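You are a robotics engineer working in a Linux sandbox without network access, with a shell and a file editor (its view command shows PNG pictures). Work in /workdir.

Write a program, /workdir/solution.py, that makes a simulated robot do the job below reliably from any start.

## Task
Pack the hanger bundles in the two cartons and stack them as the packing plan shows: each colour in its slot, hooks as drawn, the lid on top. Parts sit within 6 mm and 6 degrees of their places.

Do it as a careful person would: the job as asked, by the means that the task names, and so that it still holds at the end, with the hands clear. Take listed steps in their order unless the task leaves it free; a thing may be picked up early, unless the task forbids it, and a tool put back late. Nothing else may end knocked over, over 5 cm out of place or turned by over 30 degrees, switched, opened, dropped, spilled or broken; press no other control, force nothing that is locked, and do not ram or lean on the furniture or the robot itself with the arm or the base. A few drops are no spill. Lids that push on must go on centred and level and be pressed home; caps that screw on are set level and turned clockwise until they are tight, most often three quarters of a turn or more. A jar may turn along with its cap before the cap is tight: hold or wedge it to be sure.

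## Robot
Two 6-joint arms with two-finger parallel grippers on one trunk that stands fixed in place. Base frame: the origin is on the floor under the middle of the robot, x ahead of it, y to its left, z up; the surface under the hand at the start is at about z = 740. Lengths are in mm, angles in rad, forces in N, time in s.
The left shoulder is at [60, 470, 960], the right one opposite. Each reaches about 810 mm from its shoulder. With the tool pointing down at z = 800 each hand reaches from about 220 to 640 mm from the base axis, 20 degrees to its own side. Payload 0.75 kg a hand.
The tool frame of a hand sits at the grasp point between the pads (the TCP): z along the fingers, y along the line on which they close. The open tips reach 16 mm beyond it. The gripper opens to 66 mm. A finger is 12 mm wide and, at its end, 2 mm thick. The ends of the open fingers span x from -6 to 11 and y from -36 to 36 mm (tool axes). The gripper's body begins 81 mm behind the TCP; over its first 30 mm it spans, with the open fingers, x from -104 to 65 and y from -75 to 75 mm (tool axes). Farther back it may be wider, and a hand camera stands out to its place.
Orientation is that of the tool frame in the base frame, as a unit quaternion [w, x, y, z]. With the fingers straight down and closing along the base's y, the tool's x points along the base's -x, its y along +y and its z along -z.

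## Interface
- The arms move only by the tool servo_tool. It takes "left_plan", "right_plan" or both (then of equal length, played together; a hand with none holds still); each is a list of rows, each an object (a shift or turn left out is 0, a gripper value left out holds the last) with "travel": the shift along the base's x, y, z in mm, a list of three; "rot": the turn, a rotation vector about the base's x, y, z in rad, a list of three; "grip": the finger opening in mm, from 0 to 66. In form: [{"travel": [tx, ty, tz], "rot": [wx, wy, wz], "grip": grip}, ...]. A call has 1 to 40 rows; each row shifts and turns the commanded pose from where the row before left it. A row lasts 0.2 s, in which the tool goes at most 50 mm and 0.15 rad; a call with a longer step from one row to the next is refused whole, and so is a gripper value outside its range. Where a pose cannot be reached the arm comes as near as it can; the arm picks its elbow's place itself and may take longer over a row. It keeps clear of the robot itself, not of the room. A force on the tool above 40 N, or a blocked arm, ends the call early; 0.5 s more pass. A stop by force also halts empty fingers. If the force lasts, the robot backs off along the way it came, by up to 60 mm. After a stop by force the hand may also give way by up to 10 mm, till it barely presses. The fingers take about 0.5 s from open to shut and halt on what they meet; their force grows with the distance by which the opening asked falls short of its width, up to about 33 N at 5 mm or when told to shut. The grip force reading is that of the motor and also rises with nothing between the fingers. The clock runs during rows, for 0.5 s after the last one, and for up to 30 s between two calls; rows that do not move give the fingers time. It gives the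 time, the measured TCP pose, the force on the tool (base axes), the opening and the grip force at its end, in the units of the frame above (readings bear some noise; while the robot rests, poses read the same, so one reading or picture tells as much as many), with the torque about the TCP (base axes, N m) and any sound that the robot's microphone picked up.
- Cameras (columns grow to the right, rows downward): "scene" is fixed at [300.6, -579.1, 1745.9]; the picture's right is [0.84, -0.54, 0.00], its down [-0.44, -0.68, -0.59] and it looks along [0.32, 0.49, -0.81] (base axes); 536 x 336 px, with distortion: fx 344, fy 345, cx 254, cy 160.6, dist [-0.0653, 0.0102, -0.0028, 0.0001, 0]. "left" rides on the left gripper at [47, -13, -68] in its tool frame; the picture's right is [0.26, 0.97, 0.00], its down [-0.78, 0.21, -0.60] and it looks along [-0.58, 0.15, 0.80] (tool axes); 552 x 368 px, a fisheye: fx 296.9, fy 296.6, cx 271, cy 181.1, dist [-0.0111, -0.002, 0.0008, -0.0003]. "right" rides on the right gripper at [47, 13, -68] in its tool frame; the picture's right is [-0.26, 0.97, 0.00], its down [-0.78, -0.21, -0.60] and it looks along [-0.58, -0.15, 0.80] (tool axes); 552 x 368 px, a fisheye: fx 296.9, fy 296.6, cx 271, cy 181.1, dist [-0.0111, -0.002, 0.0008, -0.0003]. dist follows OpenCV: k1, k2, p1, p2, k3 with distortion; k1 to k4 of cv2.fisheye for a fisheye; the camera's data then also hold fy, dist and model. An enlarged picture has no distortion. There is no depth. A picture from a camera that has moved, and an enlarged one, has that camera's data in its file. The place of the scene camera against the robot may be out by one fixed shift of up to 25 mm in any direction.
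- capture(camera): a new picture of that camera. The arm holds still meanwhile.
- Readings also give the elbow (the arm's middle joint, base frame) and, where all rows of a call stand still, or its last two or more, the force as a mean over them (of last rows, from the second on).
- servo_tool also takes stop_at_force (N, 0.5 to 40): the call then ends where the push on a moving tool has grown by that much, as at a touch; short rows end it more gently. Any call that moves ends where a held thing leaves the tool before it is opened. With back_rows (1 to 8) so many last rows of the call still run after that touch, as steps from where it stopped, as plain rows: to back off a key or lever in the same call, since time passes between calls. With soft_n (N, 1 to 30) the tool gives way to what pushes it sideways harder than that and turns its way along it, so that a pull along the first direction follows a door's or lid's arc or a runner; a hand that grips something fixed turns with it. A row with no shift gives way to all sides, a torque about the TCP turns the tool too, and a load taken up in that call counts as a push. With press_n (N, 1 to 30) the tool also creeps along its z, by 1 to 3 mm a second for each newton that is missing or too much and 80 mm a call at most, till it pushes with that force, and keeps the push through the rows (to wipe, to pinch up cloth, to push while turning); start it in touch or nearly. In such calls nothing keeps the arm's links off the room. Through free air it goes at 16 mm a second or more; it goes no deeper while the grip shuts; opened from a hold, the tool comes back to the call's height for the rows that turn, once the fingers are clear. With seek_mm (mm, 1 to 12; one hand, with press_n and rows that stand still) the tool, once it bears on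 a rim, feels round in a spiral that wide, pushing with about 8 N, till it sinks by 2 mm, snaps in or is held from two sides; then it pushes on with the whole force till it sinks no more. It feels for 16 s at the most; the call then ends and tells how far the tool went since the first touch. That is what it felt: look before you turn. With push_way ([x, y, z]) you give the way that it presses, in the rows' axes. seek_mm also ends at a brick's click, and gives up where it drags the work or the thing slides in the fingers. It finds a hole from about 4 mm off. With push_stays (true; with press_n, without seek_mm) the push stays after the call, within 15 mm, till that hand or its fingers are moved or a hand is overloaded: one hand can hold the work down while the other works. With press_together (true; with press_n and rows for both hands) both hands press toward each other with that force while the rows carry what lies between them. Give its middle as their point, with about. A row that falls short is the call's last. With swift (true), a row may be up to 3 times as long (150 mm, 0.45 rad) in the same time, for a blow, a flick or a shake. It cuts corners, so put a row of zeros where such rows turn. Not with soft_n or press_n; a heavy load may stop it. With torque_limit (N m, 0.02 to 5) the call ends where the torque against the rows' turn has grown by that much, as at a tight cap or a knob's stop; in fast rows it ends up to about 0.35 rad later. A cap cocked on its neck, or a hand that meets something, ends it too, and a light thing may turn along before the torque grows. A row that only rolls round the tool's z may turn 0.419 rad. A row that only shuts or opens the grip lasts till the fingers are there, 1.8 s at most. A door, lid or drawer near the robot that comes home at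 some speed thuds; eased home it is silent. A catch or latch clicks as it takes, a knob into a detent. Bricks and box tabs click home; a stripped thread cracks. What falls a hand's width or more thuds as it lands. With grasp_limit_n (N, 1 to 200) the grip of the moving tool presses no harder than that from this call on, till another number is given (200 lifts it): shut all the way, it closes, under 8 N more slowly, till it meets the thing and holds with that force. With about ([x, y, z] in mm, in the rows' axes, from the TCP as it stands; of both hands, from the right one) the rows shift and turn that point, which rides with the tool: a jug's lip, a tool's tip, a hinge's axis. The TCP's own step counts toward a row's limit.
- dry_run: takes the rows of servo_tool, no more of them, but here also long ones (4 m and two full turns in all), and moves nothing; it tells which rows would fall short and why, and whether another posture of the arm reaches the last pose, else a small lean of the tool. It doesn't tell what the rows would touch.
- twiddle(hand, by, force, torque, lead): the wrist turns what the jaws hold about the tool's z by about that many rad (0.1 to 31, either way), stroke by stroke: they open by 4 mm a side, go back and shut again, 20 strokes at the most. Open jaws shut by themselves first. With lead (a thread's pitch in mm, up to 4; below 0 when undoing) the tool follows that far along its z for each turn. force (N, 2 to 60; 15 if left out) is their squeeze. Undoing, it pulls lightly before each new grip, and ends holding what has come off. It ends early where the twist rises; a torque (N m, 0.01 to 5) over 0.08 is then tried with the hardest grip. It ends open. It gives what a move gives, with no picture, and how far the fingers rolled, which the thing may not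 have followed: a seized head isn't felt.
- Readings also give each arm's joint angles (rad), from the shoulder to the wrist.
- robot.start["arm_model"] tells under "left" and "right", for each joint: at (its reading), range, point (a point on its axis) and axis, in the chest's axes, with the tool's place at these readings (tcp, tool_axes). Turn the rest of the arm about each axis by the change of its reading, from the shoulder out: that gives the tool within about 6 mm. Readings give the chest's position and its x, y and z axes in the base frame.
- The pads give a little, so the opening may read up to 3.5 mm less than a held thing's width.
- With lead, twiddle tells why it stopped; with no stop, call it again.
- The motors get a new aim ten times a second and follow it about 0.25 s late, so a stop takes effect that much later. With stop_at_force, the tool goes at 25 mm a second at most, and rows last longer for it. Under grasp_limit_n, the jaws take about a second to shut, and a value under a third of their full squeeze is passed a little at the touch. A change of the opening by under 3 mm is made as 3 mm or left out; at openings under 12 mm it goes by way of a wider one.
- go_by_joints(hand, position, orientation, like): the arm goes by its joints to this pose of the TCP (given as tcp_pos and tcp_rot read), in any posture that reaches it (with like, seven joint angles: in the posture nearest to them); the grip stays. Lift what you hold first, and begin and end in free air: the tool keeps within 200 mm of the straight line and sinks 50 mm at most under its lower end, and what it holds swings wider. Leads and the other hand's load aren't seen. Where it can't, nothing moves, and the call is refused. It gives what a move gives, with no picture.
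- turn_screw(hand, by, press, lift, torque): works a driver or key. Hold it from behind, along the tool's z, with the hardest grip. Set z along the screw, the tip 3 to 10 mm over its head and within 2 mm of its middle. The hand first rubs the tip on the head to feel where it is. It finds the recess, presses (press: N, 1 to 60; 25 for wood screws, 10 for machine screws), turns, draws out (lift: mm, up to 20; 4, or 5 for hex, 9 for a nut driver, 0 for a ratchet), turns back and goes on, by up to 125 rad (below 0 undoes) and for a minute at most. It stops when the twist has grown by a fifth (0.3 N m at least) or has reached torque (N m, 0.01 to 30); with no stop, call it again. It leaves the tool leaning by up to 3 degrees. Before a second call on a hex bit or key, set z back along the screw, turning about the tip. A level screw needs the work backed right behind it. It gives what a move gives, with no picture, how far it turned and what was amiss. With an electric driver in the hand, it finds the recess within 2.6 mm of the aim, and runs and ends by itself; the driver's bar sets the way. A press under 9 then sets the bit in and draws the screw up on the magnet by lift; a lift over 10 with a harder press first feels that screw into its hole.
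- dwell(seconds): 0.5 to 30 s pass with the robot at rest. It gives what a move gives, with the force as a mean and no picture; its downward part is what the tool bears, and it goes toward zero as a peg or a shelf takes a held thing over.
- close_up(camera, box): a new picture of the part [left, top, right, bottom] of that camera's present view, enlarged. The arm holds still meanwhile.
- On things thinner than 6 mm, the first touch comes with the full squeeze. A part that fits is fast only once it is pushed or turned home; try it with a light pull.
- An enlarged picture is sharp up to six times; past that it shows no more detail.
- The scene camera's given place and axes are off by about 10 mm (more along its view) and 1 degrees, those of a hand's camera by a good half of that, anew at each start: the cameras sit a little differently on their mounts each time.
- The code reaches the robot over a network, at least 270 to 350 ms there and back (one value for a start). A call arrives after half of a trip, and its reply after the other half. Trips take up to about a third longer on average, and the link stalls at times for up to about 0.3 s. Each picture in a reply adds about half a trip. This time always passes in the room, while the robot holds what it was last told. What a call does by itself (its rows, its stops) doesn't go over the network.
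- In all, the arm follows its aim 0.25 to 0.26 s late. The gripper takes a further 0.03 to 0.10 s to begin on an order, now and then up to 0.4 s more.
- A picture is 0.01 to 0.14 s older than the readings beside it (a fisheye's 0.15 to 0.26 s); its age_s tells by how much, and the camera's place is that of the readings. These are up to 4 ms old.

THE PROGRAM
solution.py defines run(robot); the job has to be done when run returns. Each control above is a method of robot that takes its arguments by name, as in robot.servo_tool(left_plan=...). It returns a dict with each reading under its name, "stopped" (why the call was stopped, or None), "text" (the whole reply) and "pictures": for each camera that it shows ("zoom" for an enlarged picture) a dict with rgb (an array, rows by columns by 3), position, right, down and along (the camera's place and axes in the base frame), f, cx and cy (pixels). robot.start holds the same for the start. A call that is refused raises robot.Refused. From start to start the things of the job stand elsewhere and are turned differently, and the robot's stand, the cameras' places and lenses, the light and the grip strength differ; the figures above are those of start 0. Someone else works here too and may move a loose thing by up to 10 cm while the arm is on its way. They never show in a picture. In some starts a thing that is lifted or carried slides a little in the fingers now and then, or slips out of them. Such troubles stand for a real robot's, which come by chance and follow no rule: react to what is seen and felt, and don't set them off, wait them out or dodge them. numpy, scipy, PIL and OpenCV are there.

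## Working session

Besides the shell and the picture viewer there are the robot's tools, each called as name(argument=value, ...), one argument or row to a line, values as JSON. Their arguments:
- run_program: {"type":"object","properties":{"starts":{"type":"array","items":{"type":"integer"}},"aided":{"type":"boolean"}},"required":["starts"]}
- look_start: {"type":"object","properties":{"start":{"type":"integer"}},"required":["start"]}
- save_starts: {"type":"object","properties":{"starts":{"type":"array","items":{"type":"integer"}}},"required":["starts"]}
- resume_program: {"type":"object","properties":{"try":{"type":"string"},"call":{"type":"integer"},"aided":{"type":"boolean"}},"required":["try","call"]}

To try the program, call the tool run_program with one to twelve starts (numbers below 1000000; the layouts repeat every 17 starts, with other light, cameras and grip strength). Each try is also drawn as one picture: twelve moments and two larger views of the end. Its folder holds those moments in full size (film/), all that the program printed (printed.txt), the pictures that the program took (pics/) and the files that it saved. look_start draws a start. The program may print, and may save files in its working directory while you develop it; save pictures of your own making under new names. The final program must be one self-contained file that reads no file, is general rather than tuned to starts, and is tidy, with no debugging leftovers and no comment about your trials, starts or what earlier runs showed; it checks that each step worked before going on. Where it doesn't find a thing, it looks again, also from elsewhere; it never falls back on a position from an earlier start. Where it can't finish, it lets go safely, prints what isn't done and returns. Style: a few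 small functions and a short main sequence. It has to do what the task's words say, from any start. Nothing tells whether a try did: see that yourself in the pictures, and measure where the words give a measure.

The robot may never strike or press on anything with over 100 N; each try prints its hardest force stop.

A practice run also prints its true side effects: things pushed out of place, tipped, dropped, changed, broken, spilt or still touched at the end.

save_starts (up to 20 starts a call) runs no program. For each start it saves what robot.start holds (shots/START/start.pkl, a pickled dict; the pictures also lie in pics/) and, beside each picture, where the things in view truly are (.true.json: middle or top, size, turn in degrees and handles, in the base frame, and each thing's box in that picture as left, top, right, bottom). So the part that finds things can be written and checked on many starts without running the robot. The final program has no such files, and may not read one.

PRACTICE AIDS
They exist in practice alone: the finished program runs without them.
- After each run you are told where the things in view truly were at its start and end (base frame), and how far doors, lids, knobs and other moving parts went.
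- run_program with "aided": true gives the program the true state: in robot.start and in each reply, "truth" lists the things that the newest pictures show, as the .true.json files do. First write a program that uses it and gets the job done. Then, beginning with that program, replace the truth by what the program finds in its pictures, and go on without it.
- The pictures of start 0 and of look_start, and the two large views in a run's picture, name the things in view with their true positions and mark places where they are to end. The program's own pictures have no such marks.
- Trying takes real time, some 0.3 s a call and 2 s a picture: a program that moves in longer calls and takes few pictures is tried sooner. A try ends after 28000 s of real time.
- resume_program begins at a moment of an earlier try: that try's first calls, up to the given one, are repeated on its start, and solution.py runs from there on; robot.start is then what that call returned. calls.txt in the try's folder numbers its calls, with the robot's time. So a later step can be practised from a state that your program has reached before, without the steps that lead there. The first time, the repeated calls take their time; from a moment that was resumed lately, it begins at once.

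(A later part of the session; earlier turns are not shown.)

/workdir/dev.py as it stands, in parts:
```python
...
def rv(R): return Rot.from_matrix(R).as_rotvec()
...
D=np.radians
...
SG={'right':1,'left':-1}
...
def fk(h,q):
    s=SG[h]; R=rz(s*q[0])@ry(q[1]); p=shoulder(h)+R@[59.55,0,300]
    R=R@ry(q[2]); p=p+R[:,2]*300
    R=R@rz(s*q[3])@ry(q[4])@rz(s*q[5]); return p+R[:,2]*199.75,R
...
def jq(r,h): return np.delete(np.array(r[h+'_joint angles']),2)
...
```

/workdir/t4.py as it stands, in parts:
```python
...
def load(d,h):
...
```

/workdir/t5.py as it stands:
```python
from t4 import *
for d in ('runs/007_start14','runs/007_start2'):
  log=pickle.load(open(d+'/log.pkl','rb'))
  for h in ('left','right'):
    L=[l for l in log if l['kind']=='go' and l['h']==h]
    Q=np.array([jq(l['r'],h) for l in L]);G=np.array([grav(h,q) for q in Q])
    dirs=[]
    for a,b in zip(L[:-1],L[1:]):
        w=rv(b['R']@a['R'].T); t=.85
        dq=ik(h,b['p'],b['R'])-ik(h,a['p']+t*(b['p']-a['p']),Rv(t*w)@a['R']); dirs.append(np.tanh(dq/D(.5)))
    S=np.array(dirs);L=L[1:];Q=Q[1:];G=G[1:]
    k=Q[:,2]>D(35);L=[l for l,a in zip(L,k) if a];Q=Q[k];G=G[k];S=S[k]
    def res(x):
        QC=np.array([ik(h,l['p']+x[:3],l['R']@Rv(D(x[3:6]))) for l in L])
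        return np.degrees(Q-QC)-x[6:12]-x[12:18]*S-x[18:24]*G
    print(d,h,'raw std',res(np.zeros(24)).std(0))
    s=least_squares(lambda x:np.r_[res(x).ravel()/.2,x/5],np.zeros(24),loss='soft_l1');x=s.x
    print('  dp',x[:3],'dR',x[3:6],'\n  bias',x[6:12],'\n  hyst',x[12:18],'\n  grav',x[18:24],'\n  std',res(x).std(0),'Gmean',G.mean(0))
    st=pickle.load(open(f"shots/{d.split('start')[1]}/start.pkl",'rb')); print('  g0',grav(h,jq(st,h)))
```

View /workdir/v/a.png

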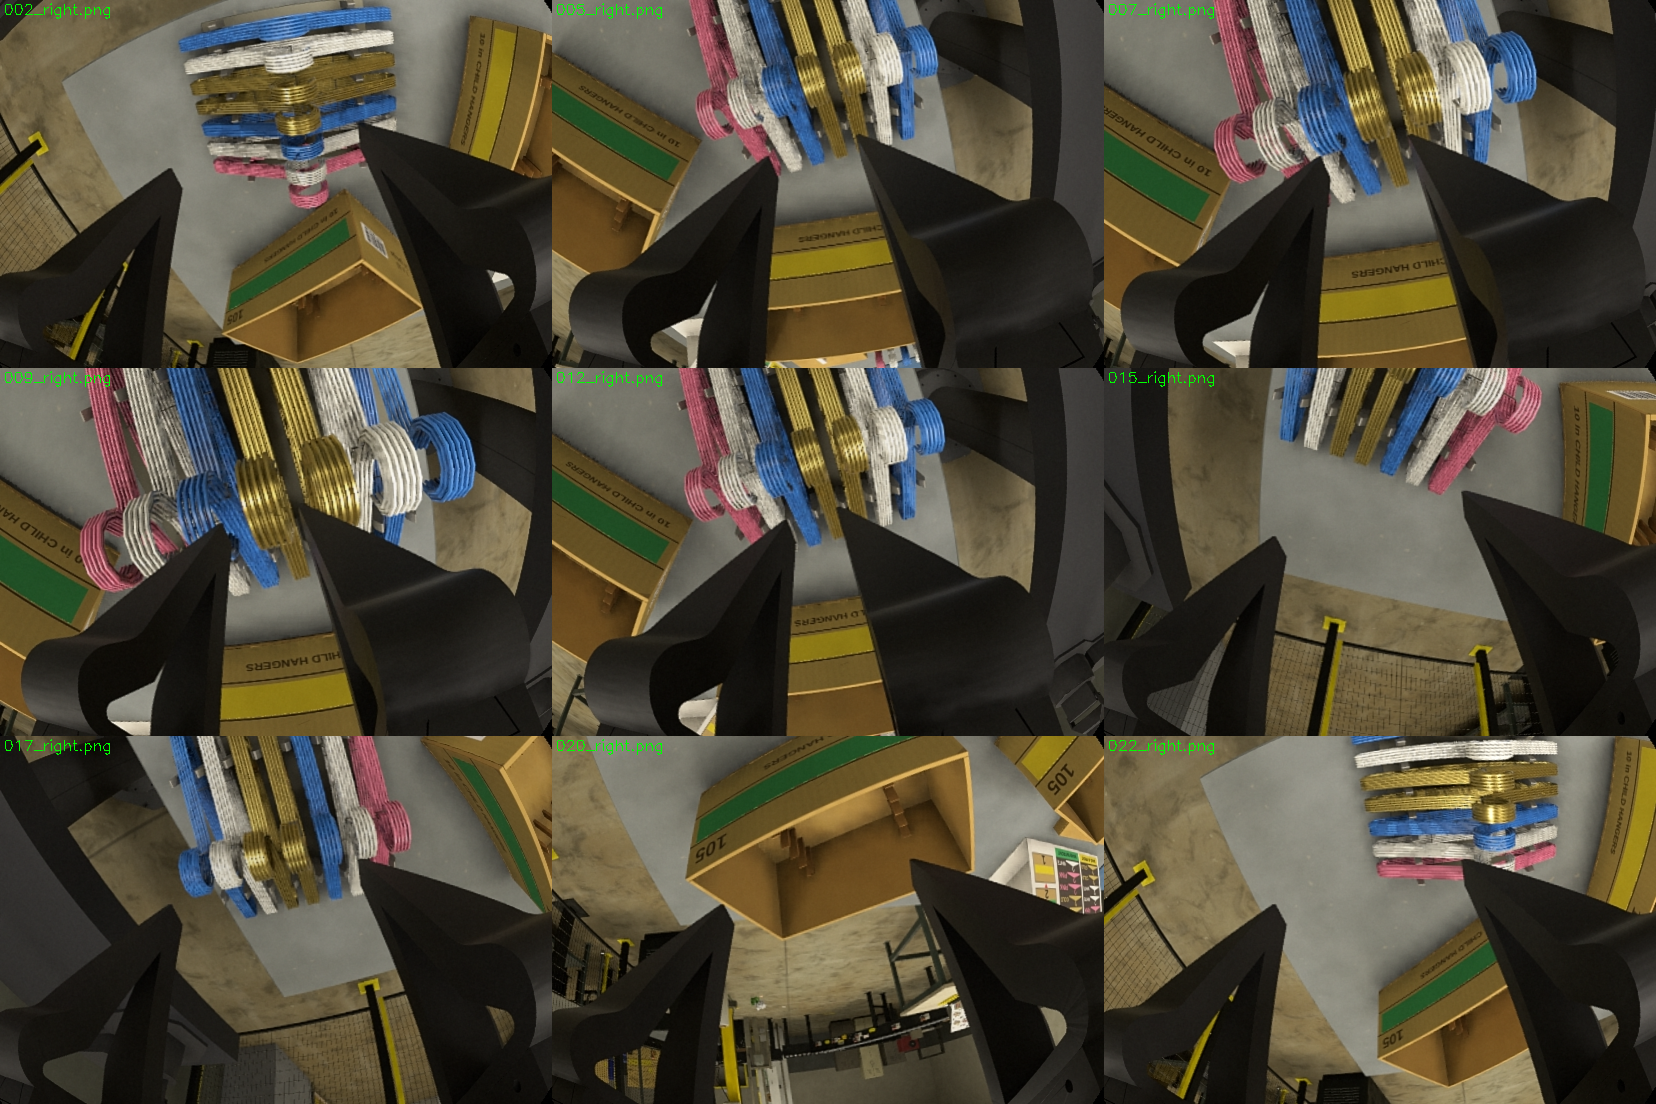

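View /workdir/v/b.png

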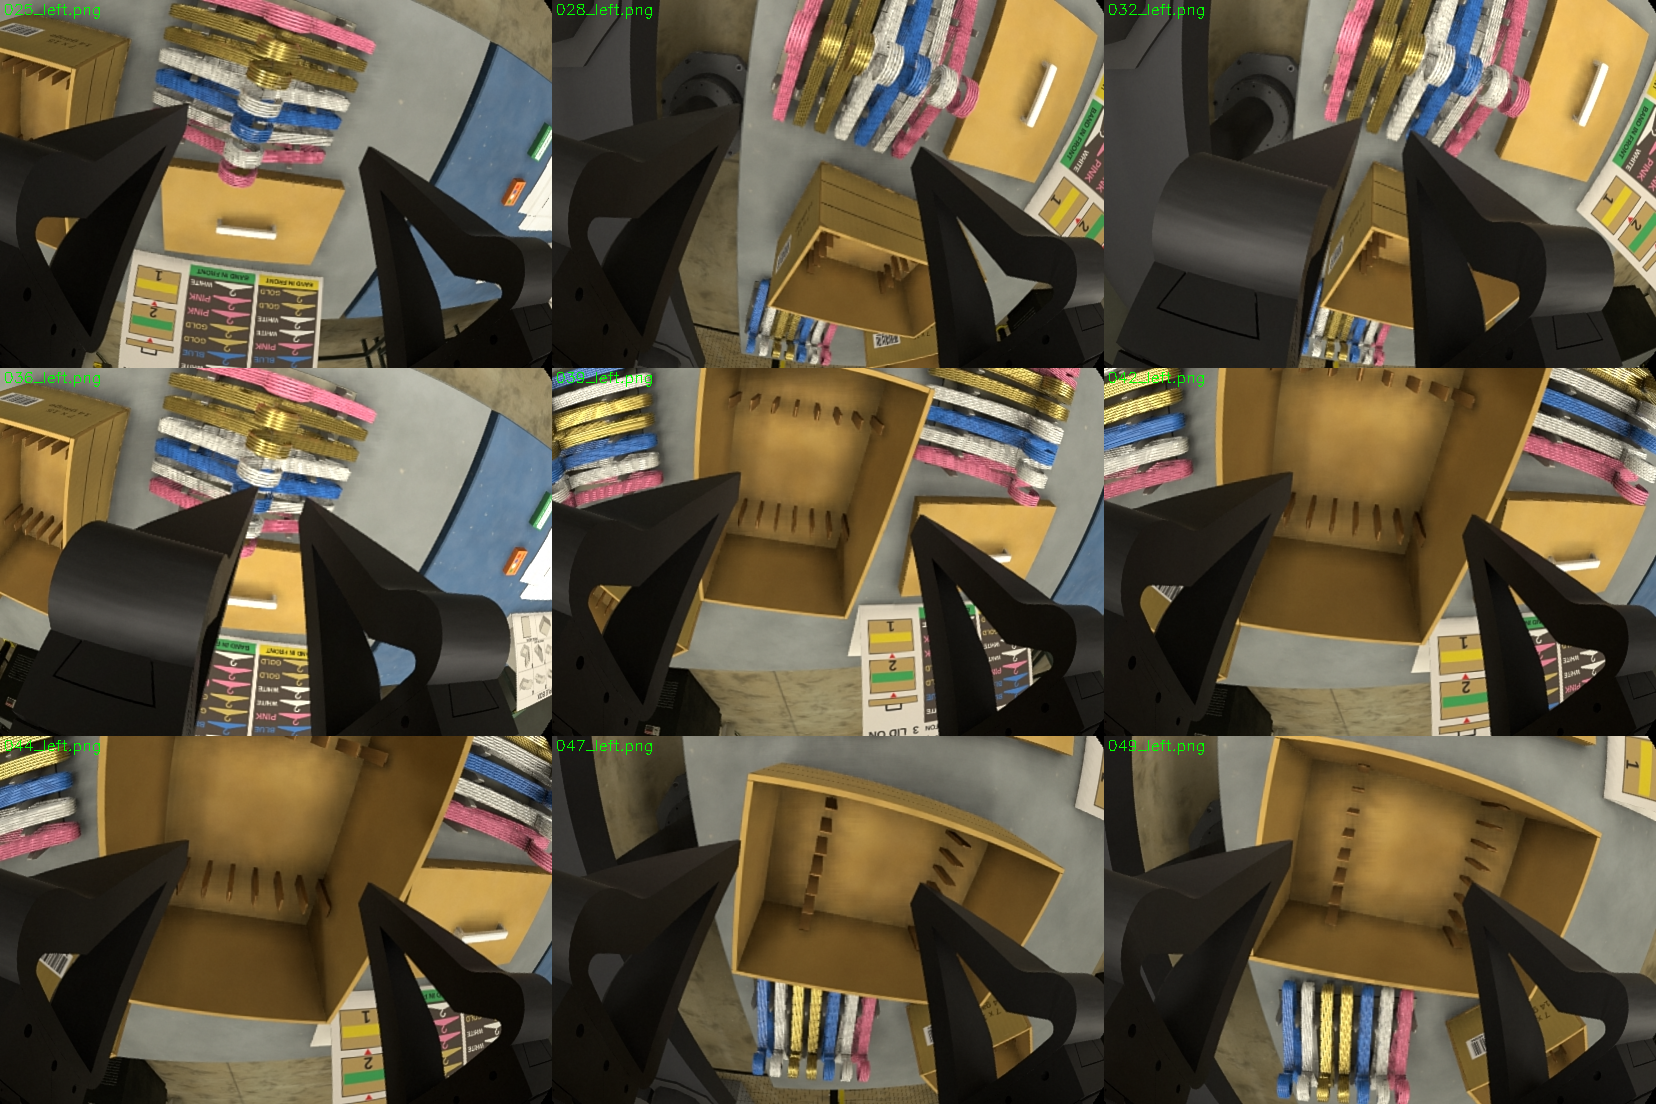

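View /workdir/v/c.png

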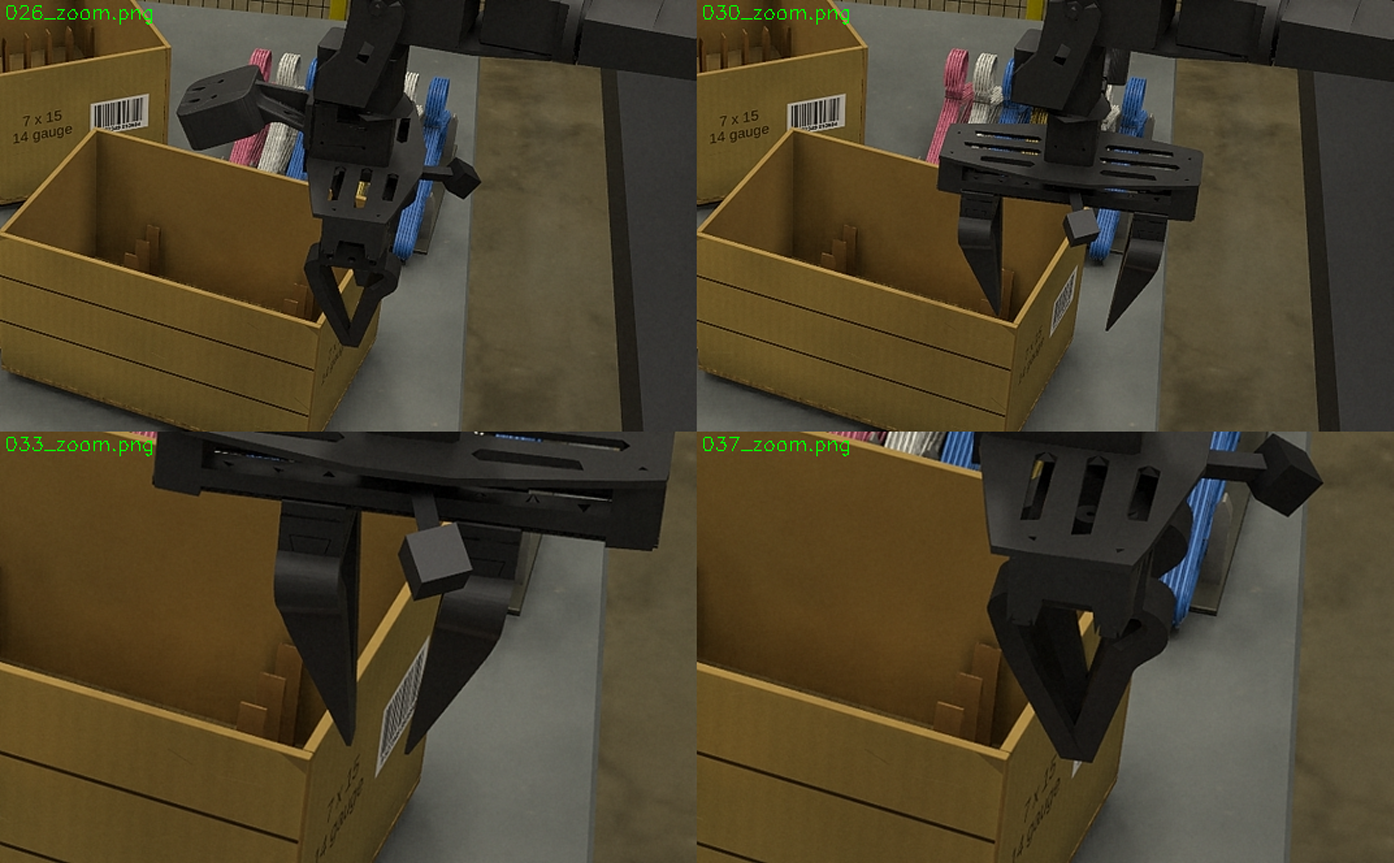

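```bash
cd /workdir; python3 t5.py; cat > solution.py <<'E'
import sys; sys.path.insert(0,'/workdir')
from dev import *
def run(robot):
    t0=time.time(); st={h:jq(robot.start,h) for h in SG}; qc={h:st[h]-D([0,1.15,0,0,0,0]) for h in SG}; log=[]
    def go(tg,n=1,wait=0,tag=''):
        plans={}
        for h in SG:
            P=[fk(h,qc[h]+(tg[h]-qc[h])*i/n) for i in range(n+1)]
            plans[h+'_plan']=[{'travel':list(b[0]-a[0]),'rot':list(rv(b[1]@a[1].T))} for a,b in zip(P,P[1:])]+[{}]*wait
            qc[h]=tg[h].copy()
        r=robot.servo_tool(**plans); log.append((tag,r['clock'],{h:qc[h].copy() for h in SG},{h:jq(r,h) for h in SG},r['stopped']))
    base={'right':D([35,15,60,20,70,10.]),'left':D([35,-20,85,-20,60,10.])}
    go(base,20,tag='base')
    def off(d): return {h:base[h]+D(d) for h in SG}
    go(off(4),4,tag='up')
    for i in range(3): go(off(4),1,tag='hold')
    go(off(4),20,tag='hold')
    for d in (3.8,3.6,3.4,3.2,3,2.6,2.2,1.8,1.4,1,.8,.6,.4): go(off(d),1,tag='back')
    go(off(-4),4,tag='down'); go(off(-4),1,tag='hold'); go(off(-4+np.array([.2,1.1,.5,.2,.2,.2])),1,tag='relax'); go(off(-4+np.array([.2,1.1,.5,.2,.2,.2])),20,tag='hold')
    go(off(0),15,tag='slow'); go(off(0),1,tag='hold')
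    pickle.dump(log,open('log.pkl','wb')); print(t0%10000,time.time()-t0)
E
```

```text
runs/007_start14 left raw std [0.44 1.03 1.03 1.01 0.92 0.93]
  dp [ 0.92 -0.05  9.08] dR [ 0.35 -1.   -0.02] 
  bias [-0.07  0.3  -3.3   0.06  0.06  0.01] 
  hyst [-0.21 -1.05 -0.6  -0.07 -0.16 -0.14] 
  grav [-0.    0.17  0.78  0.48 -0.05 -0.21] 
  std [0.23 0.48 0.55 0.22 0.38 0.32] Gmean [ 0.    6.65  4.35 -0.02  0.22  0.02]
  g0 [ 0.    6.23  4.24  0.04  0.08 -0.  ]
runs/007_start14 right raw std [0.4  1.23 1.57 1.3  1.15 1.27]
  dp [-1.19 -0.12  9.66] dR [-0.8  -0.43  0.22] 
  bias [ 0.01 -0.12 -0.81 -0.02 -0.13  0.22] 
  hyst [-0.24 -1.   -0.52 -0.19 -0.24 -0.27] 
  grav [-0.    0.17  0.33  0.53 -0.14 -0.6 ] 
  std [0.26 0.55 0.52 0.23 0.34 0.34] Gmean [ 0.    6.84  4.35 -0.12  0.27 -0.  ]
  g0 [ 0.    8.19  4.22  0.08  0.05 -0.  ]
runs/007_start2 left raw std [0.37 1.1  1.11 0.9  1.14 0.82]
  dp [ 1.61 -0.67  7.58] dR [ 0.75 -0.87  0.06] 
  bias [-0.06 -0.56  2.28  0.03  0.   -0.07] 
  hyst [-0.16 -1.02 -0.34 -0.18 -0.24 -0.16] 
  grav [ 0.    0.23 -0.42  0.53  0.48  1.36] 
  std [0.15 0.38 0.35 0.16 0.27 0.23] Gmean [ 0.    6.81  4.31 -0.14  0.19  0.01]
  g0 [ 0.    6.54  4.23  0.06  0.07 -0.  ]
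runs/007_start2 right raw std [0.46 1.09 1.48 1.24 1.39 1.29]
  dp [ 0.16  0.62 11.4 ] dR [-1.19 -0.6   0.03] 
  bias [ 0.04  0.29  0.09  0.01 -0.05  0.03] 
  hyst [-0.19 -0.88 -0.36 -0.19 -0.16 -0.22] 
  grav [0.   0.13 0.04 0.5  0.27 1.44] 
  std [0.13 0.37 0.32 0.16 0.24 0.2 ] Gmean [ 0.    6.43  4.24 -0.19  0.22  0.  ]
  g0 [ 0.    9.02  4.22  0.08  0.04 -0.  ]
```

run_program(
  starts=[1,2,3,6,11,14],
)

```text
start 1: the program ran to its end; ended at 43 s after 25 calls; force stops 0; side effects: none; picture: runs/009_start1/film.png
truly, at the start (base frame, mm): yellow banded carton middle [410.0, -49.0, 816.0], turned 1.0 degrees; green banded carton middle [675.0, -346.0, 816.0], turned 66.0 degrees; carton lid middle [646.0, 253.0, 765.0], turned -95.0 degrees; gold hanger bundle middle [352.0, -350.0, 808.0], turned -91.0 degrees; gold hanger bundle middle [364.0, 233.0, 808.0], turned -95.0 degrees; white hanger bundle middle [439.0, -352.0, 808.0], turned -91.0 degrees; white hanger bundle middle [450.0, 225.0, 808.0], turned 85.0 degrees; pink hanger bundle middle [306.0, 238.0, 808.0], turned -95.0 degrees; blue hanger bundle middle [294.0, -349.0, 808.0], turned -91.0 degrees; blue hanger bundle middle [410.0, -351.0, 808.0], turned -91.0 degrees; white hanger bundle middle [393.0, 230.0, 808.0], turned -95.0 degrees; pink hanger bundle middle [468.0, -352.0, 808.0], turned -91.0 degrees; pink hanger bundle middle [479.0, 223.0, 808.0], turned -95.0 degrees; gold hanger bundle middle [335.0, 235.0, 808.0], turned 85.0 degrees; gold hanger bundle middle [381.0, -350.0, 808.0], turned 89.0 degrees; blue hanger bundle middle [422.0, 228.0, 808.0], turned -95.0 degrees
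truly, at the end (base frame, mm): yellow banded carton middle [410.0, -49.0, 816.0], turned 1.0 degrees; green banded carton middle [675.0, -346.0, 816.0], turned 66.0 degrees; carton lid middle [646.0, 253.0, 765.0], turned -95.0 degrees; gold hanger bundle middle [352.0, -350.0, 808.0], turned -91.0 degrees; gold hanger bundle middle [364.0, 233.0, 808.0], turned -95.0 degrees; white hanger bundle middle [439.0, -352.0, 808.0], turned -91.0 degrees; white hanger bundle middle [450.0, 225.0, 808.0], turned 85.0 degrees; pink hanger bundle middle [306.0, 238.0, 808.0], turned -95.0 degrees; blue hanger bundle middle [294.0, -349.0, 808.0], turned -91.0 degrees; blue hanger bundle middle [410.0, -351.0, 808.0], turned -91.0 degrees; white hanger bundle middle [393.0, 230.0, 808.0], turned -95.0 degrees; pink hanger bundle middle [468.0, -352.0, 808.0], turned -91.0 degrees; pink hanger bundle middle [479.0, 223.0, 808.0], turned -95.0 degrees; gold hanger bundle middle [335.0, 235.0, 808.0], turned 85.0 degrees; gold hanger bundle middle [381.0, -350.0, 808.0], turned 89.0 degrees; blue hanger bundle middle [422.0, 228.0, 808.0], turned -95.0 degrees
5751.740379333496 37.29738903045654

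start 2: the program ran to its end; ended at 43 s after 25 calls; force stops 0; side effects: none; picture: runs/009_start2/film.png
truly, at the start (base frame, mm): yellow banded carton middle [460.0, 22.0, 816.0], turned 168.0 degrees; green banded carton middle [752.0, -280.0, 816.0], turned 154.0 degrees; carton lid middle [589.0, 387.0, 765.0], turned -91.0 degrees; gold hanger bundle middle [351.0, -293.0, 808.0], turned -90.0 degrees; gold hanger bundle middle [311.0, 397.0, 808.0], turned -82.0 degrees; white hanger bundle middle [438.0, -294.0, 808.0], turned -90.0 degrees; white hanger bundle middle [397.0, 410.0, 808.0], turned 98.0 degrees; pink hanger bundle middle [253.0, 388.0, 808.0], turned -82.0 degrees; blue hanger bundle middle [293.0, -293.0, 808.0], turned -90.0 degrees; blue hanger bundle middle [409.0, -294.0, 808.0], turned -90.0 degrees; white hanger bundle middle [340.0, 401.0, 808.0], turned -82.0 degrees; pink hanger bundle middle [467.0, -294.0, 808.0], turned -90.0 degrees; pink hanger bundle middle [426.0, 414.0, 808.0], turned -82.0 degrees; gold hanger bundle middle [282.0, 393.0, 808.0], turned 98.0 degrees; gold hanger bundle middle [380.0, -293.0, 808.0], turned 90.0 degrees; blue hanger bundle middle [368.0, 405.0, 808.0], turned -82.0 degrees
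truly, at the end (base frame, mm): yellow banded carton middle [460.0, 22.0, 816.0], turned 168.0 degrees; green banded carton middle [752.0, -280.0, 816.0], turned 154.0 degrees; carton lid middle [589.0, 387.0, 765.0], turned -91.0 degrees; gold hanger bundle middle [351.0, -293.0, 808.0], turned -90.0 degrees; gold hanger bundle middle [311.0, 397.0, 808.0], turned -82.0 degrees; white hanger bundle middle [438.0, -294.0, 808.0], turned -90.0 degrees; white hanger bundle middle [397.0, 410.0, 808.0], turned 98.0 degrees; pink hanger bundle middle [253.0, 388.0, 808.0], turned -82.0 degrees; blue hanger bundle middle [293.0, -293.0, 808.0], turned -90.0 degrees; blue hanger bundle middle [409.0, -294.0, 808.0], turned -90.0 degrees; white hanger bundle middle [340.0, 401.0, 808.0], turned -82.0 degrees; pink hanger bundle middle [467.0, -294.0, 808.0], turned -90.0 degrees; pink hanger bundle middle [426.0, 414.0, 808.0], turned -82.0 degrees; gold hanger bundle middle [282.0, 393.0, 808.0], turned 98.0 degrees; gold hanger bundle middle [380.0, -293.0, 808.0], turned 90.0 degrees; blue hanger bundle middle [368.0, 405.0, 808.0], turned -82.0 degrees
5712.295116662979 39.28436541557312

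start 3: the program ran to its end; ended at 44 s after 25 calls; force stops 0; side effects: none; picture: runs/009_start3/film.png
truly, at the start (base frame, mm): yellow banded carton middle [456.0, 11.0, 816.0], turned -171.0 degrees; green banded carton middle [616.0, -340.0, 816.0], turned -103.0 degrees; carton lid middle [604.0, 307.0, 765.0], turned -96.0 degrees; gold hanger bundle middle [320.0, -321.0, 808.0], turned -85.0 degrees; gold hanger bundle middle [318.0, 327.0, 808.0], turned -100.0 degrees; white hanger bundle middle [407.0, -313.0, 808.0], turned -85.0 degrees; white hanger bundle middle [404.0, 311.0, 808.0], turned 80.0 degrees; pink hanger bundle middle [261.0, 337.0, 808.0], turned -100.0 degrees; blue hanger bundle middle [262.0, -326.0, 808.0], turned -85.0 degrees; blue hanger bundle middle [378.0, -316.0, 808.0], turned -85.0 degrees; white hanger bundle middle [347.0, 321.0, 808.0], turned -100.0 degrees; pink hanger bundle middle [436.0, -310.0, 808.0], turned -85.0 degrees; pink hanger bundle middle [432.0, 306.0, 808.0], turned -100.0 degrees; gold hanger bundle middle [290.0, 332.0, 808.0], turned 80.0 degrees; gold hanger bundle middle [349.0, -318.0, 808.0], turned 95.0 degrees; blue hanger bundle middle [375.0, 316.0, 808.0], turned -100.0 degrees
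truly, at the end (base frame, mm): yellow banded carton middle [456.0, 11.0, 816.0], turned -171.0 degrees; green banded carton middle [616.0, -340.0, 816.0], turned -103.0 degrees; carton lid middle [604.0, 307.0, 765.0], turned -96.0 degrees; gold hanger bundle middle [320.0, -321.0, 808.0], turned -85.0 degrees; gold hanger bundle middle [318.0, 327.0, 808.0], turned -100.0 degrees; white hanger bundle middle [407.0, -313.0, 808.0], turned -85.0 degrees; white hanger bundle middle [404.0, 311.0, 808.0], turned 80.0 degrees; pink hanger bundle middle [261.0, 337.0, 808.0], turned -100.0 degrees; blue hanger bundle middle [262.0, -326.0, 808.0], turned -85.0 degrees; blue hanger bundle middle [378.0, -316.0, 808.0], turned -85.0 degrees; white hanger bundle middle [347.0, 321.0, 808.0], turned -100.0 degrees; pink hanger bundle middle [436.0, -310.0, 808.0], turned -85.0 degrees; pink hanger bundle middle [432.0, 306.0, 808.0], turned -100.0 degrees; gold hanger bundle middle [290.0, 332.0, 808.0], turned 80.0 degrees; gold hanger bundle middle [349.0, -318.0, 808.0], turned 95.0 degrees; blue hanger bundle middle [375.0, 316.0, 808.0], turned -100.0 degrees
5712.859574794769 40.62310266494751

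start 6: the program ran to its end; ended at 43 s after 25 calls; force stops 0; side effects: none; picture: runs/009_start6/film.png
truly, at the start (base frame, mm): yellow banded carton middle [537.0, 116.0, 816.0], turned -14.0 degrees; green banded carton middle [755.0, -236.0, 816.0], turned -59.0 degrees; carton lid middle [705.0, 433.0, 765.0], turned -91.0 degrees; gold hanger bundle middle [409.0, -195.0, 808.0], turned -96.0 degrees; gold hanger bundle middle [427.0, 415.0, 808.0], turned -97.0 degrees; white hanger bundle middle [495.0, -205.0, 808.0], turned -96.0 degrees; white hanger bundle middle [514.0, 404.0, 808.0], turned 83.0 degrees; pink hanger bundle middle [370.0, 422.0, 808.0], turned -97.0 degrees; blue hanger bundle middle [351.0, -189.0, 808.0], turned -96.0 degrees; blue hanger bundle middle [466.0, -202.0, 808.0], turned -96.0 degrees; white hanger bundle middle [456.0, 411.0, 808.0], turned -97.0 degrees; pink hanger bundle middle [524.0, -208.0, 808.0], turned -96.0 degrees; pink hanger bundle middle [543.0, 400.0, 808.0], turned -97.0 degrees; gold hanger bundle middle [399.0, 418.0, 808.0], turned 83.0 degrees; gold hanger bundle middle [438.0, -198.0, 808.0], turned 84.0 degrees; blue hanger bundle middle [485.0, 408.0, 808.0], turned -97.0 degrees
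truly, at the end (base frame, mm): yellow banded carton middle [537.0, 116.0, 816.0], turned -14.0 degrees; green banded carton middle [755.0, -236.0, 816.0], turned -59.0 degrees; carton lid middle [705.0, 433.0, 765.0], turned -91.0 degrees; gold hanger bundle middle [409.0, -195.0, 808.0], turned -96.0 degrees; gold hanger bundle middle [427.0, 415.0, 808.0], turned -97.0 degrees; white hanger bundle middle [495.0, -205.0, 808.0], turned -96.0 degrees; white hanger bundle middle [514.0, 404.0, 808.0], turned 83.0 degrees; pink hanger bundle middle [370.0, 422.0, 808.0], turned -97.0 degrees; blue hanger bundle middle [351.0, -189.0, 808.0], turned -96.0 degrees; blue hanger bundle middle [466.0, -202.0, 808.0], turned -96.0 degrees; white hanger bundle middle [456.0, 411.0, 808.0], turned -97.0 degrees; pink hanger bundle middle [524.0, -208.0, 808.0], turned -96.0 degrees; pink hanger bundle middle [543.0, 400.0, 808.0], turned -97.0 degrees; gold hanger bundle middle [399.0, 418.0, 808.0], turned 83.0 degrees; gold hanger bundle middle [438.0, -198.0, 808.0], turned 84.0 degrees; blue hanger bundle middle [485.0, 408.0, 808.0], turned -97.0 degrees
5711.595042467117 39.715847969055176

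start 11: the program ran to its end; ended at 42 s after 25 calls; force stops 0; side effects: none; picture: runs/009_start11/film.png
truly, at the start (base frame, mm): yellow banded carton middle [497.0, 29.0, 816.0], turned 169.0 degrees; green banded carton middle [777.0, -282.0, 816.0], turned -97.0 degrees; carton lid middle [632.0, 383.0, 765.0], turned -90.0 degrees; gold hanger bundle middle [347.0, -346.0, 808.0], turned -89.0 degrees; gold hanger bundle middle [370.0, 353.0, 808.0], turned -87.0 degrees; white hanger bundle middle [434.0, -345.0, 808.0], turned -89.0 degrees; white hanger bundle middle [457.0, 358.0, 808.0], turned 93.0 degrees; pink hanger bundle middle [312.0, 350.0, 808.0], turned -87.0 degrees; blue hanger bundle middle [289.0, -347.0, 808.0], turned -89.0 degrees; blue hanger bundle middle [405.0, -345.0, 808.0], turned -89.0 degrees; white hanger bundle middle [399.0, 354.0, 808.0], turned -87.0 degrees; pink hanger bundle middle [463.0, -345.0, 808.0], turned -89.0 degrees; pink hanger bundle middle [486.0, 359.0, 808.0], turned -87.0 degrees; gold hanger bundle middle [341.0, 351.0, 808.0], turned 93.0 degrees; gold hanger bundle middle [376.0, -346.0, 808.0], turned 91.0 degrees; blue hanger bundle middle [428.0, 356.0, 808.0], turned -87.0 degrees
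truly, at the end (base frame, mm): yellow banded carton middle [497.0, 29.0, 816.0], turned 169.0 degrees; green banded carton middle [777.0, -282.0, 816.0], turned -97.0 degrees; carton lid middle [632.0, 383.0, 765.0], turned -90.0 degrees; gold hanger bundle middle [347.0, -346.0, 808.0], turned -89.0 degrees; gold hanger bundle middle [370.0, 353.0, 808.0], turned -87.0 degrees; white hanger bundle middle [434.0, -345.0, 808.0], turned -89.0 degrees; white hanger bundle middle [457.0, 358.0, 808.0], turned 93.0 degrees; pink hanger bundle middle [312.0, 350.0, 808.0], turned -87.0 degrees; blue hanger bundle middle [289.0, -347.0, 808.0], turned -89.0 degrees; blue hanger bundle middle [405.0, -345.0, 808.0], turned -89.0 degrees; white hanger bundle middle [399.0, 354.0, 808.0], turned -87.0 degrees; pink hanger bundle middle [463.0, -345.0, 808.0], turned -89.0 degrees; pink hanger bundle middle [486.0, 359.0, 808.0], turned -87.0 degrees; gold hanger bundle middle [341.0, 351.0, 808.0], turned 93.0 degrees; gold hanger bundle middle [376.0, -346.0, 808.0], turned 91.0 degrees; blue hanger bundle middle [428.0, 356.0, 808.0], turned -87.0 degrees
5713.048547029495 39.18935966491699

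start 14: the program ran to its end; ended at 44 s after 25 calls; force stops 0; side effects: none; picture: runs/009_start14/film.png
truly, at the start (base frame, mm): yellow banded carton middle [517.0, 49.0, 816.0], turned -5.0 degrees; green banded carton middle [706.0, -291.0, 816.0], turned 129.0 degrees; carton lid middle [648.0, 386.0, 765.0], turned -88.0 degrees; gold hanger bundle middle [370.0, -300.0, 808.0], turned -94.0 degrees; gold hanger bundle middle [374.0, 407.0, 808.0], turned -97.0 degrees; white hanger bundle middle [457.0, -306.0, 808.0], turned -94.0 degrees; white hanger bundle middle [461.0, 397.0, 808.0], turned 83.0 degrees; pink hanger bundle middle [317.0, 414.0, 808.0], turned -97.0 degrees; blue hanger bundle middle [312.0, -295.0, 808.0], turned -94.0 degrees; blue hanger bundle middle [428.0, -304.0, 808.0], turned -94.0 degrees; white hanger bundle middle [403.0, 404.0, 808.0], turned -97.0 degrees; pink hanger bundle middle [486.0, -308.0, 808.0], turned -94.0 degrees; pink hanger bundle middle [489.0, 394.0, 808.0], turned -97.0 degrees; gold hanger bundle middle [345.0, 411.0, 808.0], turned 83.0 degrees; gold hanger bundle middle [399.0, -302.0, 808.0], turned 86.0 degrees; blue hanger bundle middle [432.0, 401.0, 808.0], turned -97.0 degrees
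truly, at the end (base frame, mm): yellow banded carton middle [517.0, 49.0, 816.0], turned -5.0 degrees; green banded carton middle [706.0, -291.0, 816.0], turned 129.0 degrees; carton lid middle [648.0, 386.0, 765.0], turned -88.0 degrees; gold hanger bundle middle [370.0, -300.0, 808.0], turned -94.0 degrees; gold hanger bundle middle [374.0, 407.0, 808.0], turned -97.0 degrees; white hanger bundle middle [457.0, -306.0, 808.0], turned -94.0 degrees; white hanger bundle middle [461.0, 397.0, 808.0], turned 83.0 degrees; pink hanger bundle middle [317.0, 414.0, 808.0], turned -97.0 degrees; blue hanger bundle middle [312.0, -295.0, 808.0], turned -94.0 degrees; blue hanger bundle middle [428.0, -304.0, 808.0], turned -94.0 degrees; white hanger bundle middle [403.0, 404.0, 808.0], turned -97.0 degrees; pink hanger bundle middle [486.0, -308.0, 808.0], turned -94.0 degrees; pink hanger bundle middle [489.0, 394.0, 808.0], turned -97.0 degrees; gold hanger bundle middle [345.0, 411.0, 808.0], turned 83.0 degrees; gold hanger bundle middle [399.0, -302.0, 808.0], turned 86.0 degrees; blue hanger bundle middle [432.0, 401.0, 808.0], turned -97.0 degrees
5755.514320611954 37.52119064331055
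```

```bash
cd /workdir; cat > t7.py <<'E'
from dev import *
for s,h in ((2,'right'),(2,'left'),(11,'right')):
    L=pickle.load(open(f'runs/009_start{s}/log.pkl','rb')); b=L[0][2][h]; print(s,h)
    for tag,t,qc,q,st in L: print(f'{tag:6s}{t:5.1f} cmd{np.degrees(qc[h]-b)[0]:5.1f}',np.degrees(q[h]-b),st or '')
for s in (1,2,3,6,11,14):
  L=pickle.load(open(f'runs/009_start{s}/log.pkl','rb'))
  for h in SG:
    e=lambda i:np.degrees(L[i][3][h]-L[i][2][h])
    print(s,h,'hyst',(e(20)-e(2))/2,'mid',(e(20)+e(2))/2)
E
python3 t7.py
```

```text
2 right
base    4.7 cmd  0.0 [ 0.18  2.48 -0.53 -0.29  0.47  0.49] 
up      6.4 cmd  4.0 [3.67 4.19 3.71 3.89 3.91 3.81] 
hold    7.4 cmd  4.0 [3.79 4.31 3.83 4.01 3.91 3.81] 
hold    8.5 cmd  4.0 [3.79 4.31 3.88 4.01 3.91 3.81] 
hold    9.5 cmd  4.0 [3.79 4.31 3.88 4.01 3.91 3.81] 
hold   14.4 cmd  4.0 [3.79 4.42 4.   4.01 4.03 3.81] 
back   15.4 cmd  3.8 [3.79 4.42 4.11 4.01 4.03 3.81] 
back   16.7 cmd  3.6 [3.62 4.42 3.71 3.72 4.03 3.69] 
back   17.7 cmd  3.4 [3.62 4.42 3.71 3.49 3.68 3.69] 
back   18.8 cmd  3.2 [3.27 4.42 3.43 3.32 3.4  3.18] 
back   20.1 cmd  3.0 [2.99 4.42 3.43 3.32 3.11 3.18] 
back   21.3 cmd  2.6 [2.59 4.31 2.91 2.57 3.11 2.72] 
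back   22.4 cmd  2.2 [2.18 4.31 2.51 2.57 2.82 2.61] 
back   23.4 cmd  1.8 [1.9  4.31 2.28 2.   2.31 2.2 ] 
back   24.6 cmd  1.4 [1.61 3.91 1.88 1.43 1.79 1.69] 
back   25.6 cmd  1.0 [0.98 3.39 1.19 1.2  1.28 1.29] 
back   26.7 cmd  0.8 [0.92 3.39 0.79 0.91 1.28 1.12] 
back   27.9 cmd  0.6 [0.52 3.28 0.62 0.91 1.22 0.6 ] 
back   29.0 cmd  0.4 [0.52 2.99 0.62 0.28 0.87 0.6 ] 
down   30.6 cmd -4.0 [-3.77 -1.48 -3.62 -3.73 -3.48 -3.81] 
hold   31.7 cmd -4.0 [-3.77 -1.48 -3.68 -3.73 -3.48 -3.81] 
relax  32.7 cmd -3.8 [-3.77 -1.59 -3.68 -3.9  -3.59 -3.93] 
hold   37.6 cmd -3.8 [-3.77 -1.59 -3.79 -3.9  -3.59 -3.93] 
slow   41.5 cmd  0.0 [-0.22  0.53 -0.58 -0.18  0.07  0.08] 
hold   42.5 cmd  0.0 [-0.22  0.58 -0.53 -0.18  0.07  0.08] 
2 left
base    4.7 cmd  0.0 [ 0.12  1.61  0.71 -0.11  0.22  0.49] 
up      6.4 cmd  4.0 [3.9  4.01 4.09 3.61 3.6  4.21] 
hold    7.4 cmd  4.0 [3.9  4.01 4.21 3.61 3.6  4.32] 
hold    8.5 cmd  4.0 [4.02 4.07 4.32 3.73 3.6  4.32] 
hold    9.5 cmd  4.0 [4.02 4.07 4.32 3.73 3.71 4.32] 
hold   14.4 cmd  4.0 [4.02 4.07 4.38 3.73 3.71 4.32] 
back   15.4 cmd  3.8 [3.9  4.19 4.21 3.9  4.   3.98] 
back   16.7 cmd  3.6 [3.67 4.19 4.09 3.79 3.83 3.81] 
back   17.7 cmd  3.4 [3.39 4.19 3.98 3.79 3.71 3.29] 
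back   18.8 cmd  3.2 [3.22 4.19 3.69 3.33 3.31 3.52] 
back   20.1 cmd  3.0 [3.22 4.19 3.52 3.1  3.31 3.41] 
back   21.3 cmd  2.6 [2.59 4.19 3.29 2.98 2.68 2.72] 
back   22.4 cmd  2.2 [2.41 3.9  2.89 2.3  2.51 2.49] 
back   23.4 cmd  1.8 [1.78 3.38 2.61 2.18 2.11 1.8 ] 
back   24.6 cmd  1.4 [1.38 3.21 1.92 1.78 1.59 1.52] 
back   25.6 cmd  1.0 [0.98 2.81 1.52 1.21 1.42 1.  ] 
back   26.7 cmd  0.8 [0.81 2.52 1.4  1.09 1.08 0.89] 
back   27.9 cmd  0.6 [0.58 2.3  1.17 0.92 0.68 0.49] 
back   29.0 cmd  0.4 [0.41 2.12 1.12 0.58 0.62 0.71] 
down   30.6 cmd -4.0 [-4.   -2.52 -3.41 -3.49 -3.79 -3.81] 
hold   31.7 cmd -4.0 [-4.   -2.52 -3.41 -3.61 -3.91 -3.93] 
relax  32.7 cmd -3.8 [-3.89 -2.57 -3.41 -3.72 -4.02 -3.58] 
hold   37.6 cmd -3.8 [-3.89 -2.52 -3.41 -3.72 -4.02 -3.58] 
slow   41.5 cmd  0.0 [-0.11  0.4  -0.09  0.   -0.01  0.31] 
hold   42.5 cmd  0.0 [-0.11  0.4  -0.09  0.   -0.01  0.31] 
11 right
base    4.8 cmd  0.0 [0.12 2.42 0.91 0.23 0.02 0.03] 
up      6.5 cmd  4.0 [3.79 4.48 3.2  3.72 4.03 3.92] 
hold    7.6 cmd  4.0 [3.79 4.71 3.31 3.78 4.08 3.92] 
hold    8.6 cmd  4.0 [3.79 4.71 3.31 3.78 4.08 3.92] 
hold    9.6 cmd  4.0 [3.9  4.71 3.31 3.78 4.08 3.92] 
hold   14.5 cmd  4.0 [3.9  4.82 3.43 3.78 4.2  3.92] 
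back   15.6 cmd  3.8 [3.9  4.82 3.43 3.78 4.31 3.92] 
back   16.7 cmd  3.6 [3.62 4.82 3.31 3.78 4.03 3.52] 
back   17.7 cmd  3.4 [3.39 4.82 3.31 3.72 3.68 3.52] 
back   18.8 cmd  3.2 [3.39 4.82 3.2  3.32 3.63 3.18] 
back   19.9 cmd  3.0 [3.1  4.82 3.2  3.09 3.4  3.18] 
back   21.0 cmd  2.6 [2.82 4.71 3.03 2.57 3.11 3.01] 
back   22.0 cmd  2.2 [2.18 4.71 2.4  2.52 2.59 1.97] 
back   23.2 cmd  1.8 [1.78 4.31 2.28 2.12 2.02 1.8 ] 
back   24.5 cmd  1.4 [1.5  4.08 1.71 1.49 1.62 1.69] 
back   25.6 cmd  1.0 [0.98 3.79 0.91 1.08 1.39 1.  ] 
back   26.6 cmd  0.8 [0.81 3.68 0.39 1.03 1.39 1.  ] 
back   27.7 cmd  0.6 [0.58 3.62 0.22 0.8  1.39 0.71] 
back   28.7 cmd  0.4 [ 0.52  3.28 -0.01  0.51  1.28  0.43] 
down   30.3 cmd -4.0 [-4.12 -1.31 -4.08 -3.73 -3.02 -3.98] 
hold   31.3 cmd -4.0 [-4.12 -1.31 -4.31 -3.73 -3.19 -4.21] 
relax  32.4 cmd -3.8 [-4.12 -1.31 -4.02 -3.73 -3.42 -4.21] 
hold   37.2 cmd -3.8 [-4.12 -1.42 -3.79 -3.73 -3.42 -4.21] 
slow   41.1 cmd  0.0 [-0.11  0.18 -0.13 -0.29 -0.21 -0.09] 
hold   42.2 cmd  0.0 [-0.11  0.41 -0.13 -0.    0.07 -0.09] 
1 right hyst [0.16 0.88 0.3  0.16 0.36 0.19] mid [ 0.07  1.7  -0.38 -0.23  0.45  0.4 ]
1 left hyst [ 0.22  0.62  0.28 -0.04  0.25  0.25] mid [-0.11  0.81  0.2   0.26  0.13 -0.17]
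2 right hyst [0.22 1.11 0.25 0.13 0.3  0.19] mid [ 0.01  1.42  0.07  0.14  0.22 -0.  ]
2 left hyst [ 0.05  0.73  0.19  0.39  0.25 -0.13] mid [-0.05  0.75  0.4   0.   -0.15  0.2 ]
3 right hyst [0.05 1.25 0.19 0.45 0.39 0.19] mid [-0.05  1.44  0.19 -0.18  0.02  0.11]
3 left hyst [ 0.19  0.68  0.36 -0.13  0.39  0.22] mid [ 0.09  0.75  0.46 -0.05 -0.01  0.2 ]
6 right hyst [0.05 1.16 0.3  0.28 0.25 0.08] mid [-0.05  1.36  0.19 -0.   -0.07 -0.  ]
6 left hyst [ 0.39  0.65  0.19 -0.24  0.36  0.45] mid [ 0.29  0.95  0.28 -0.34 -0.04  0.43]
11 right hyst [ 0.05  0.99  0.19  0.25  0.36 -0.07] mid [-0.16  1.7  -0.5   0.02  0.45 -0.15]
11 left hyst [ 0.05  0.39  0.71  0.19  0.02 -0.15] mid [-0.05  1.09 -0.    0.09  0.3  -0.17]
14 right hyst [-0.07  1.02  0.5   0.19  0.25 -0.13] mid [-0.05  0.7   1.31 -0.2  -0.36 -0.2 ]
14 left hyst [ 0.42  0.53  0.56 -0.15  0.13  0.28] mid [ 0.09  0.95  0.54 -0.14 -0.04  0.2 ]
```

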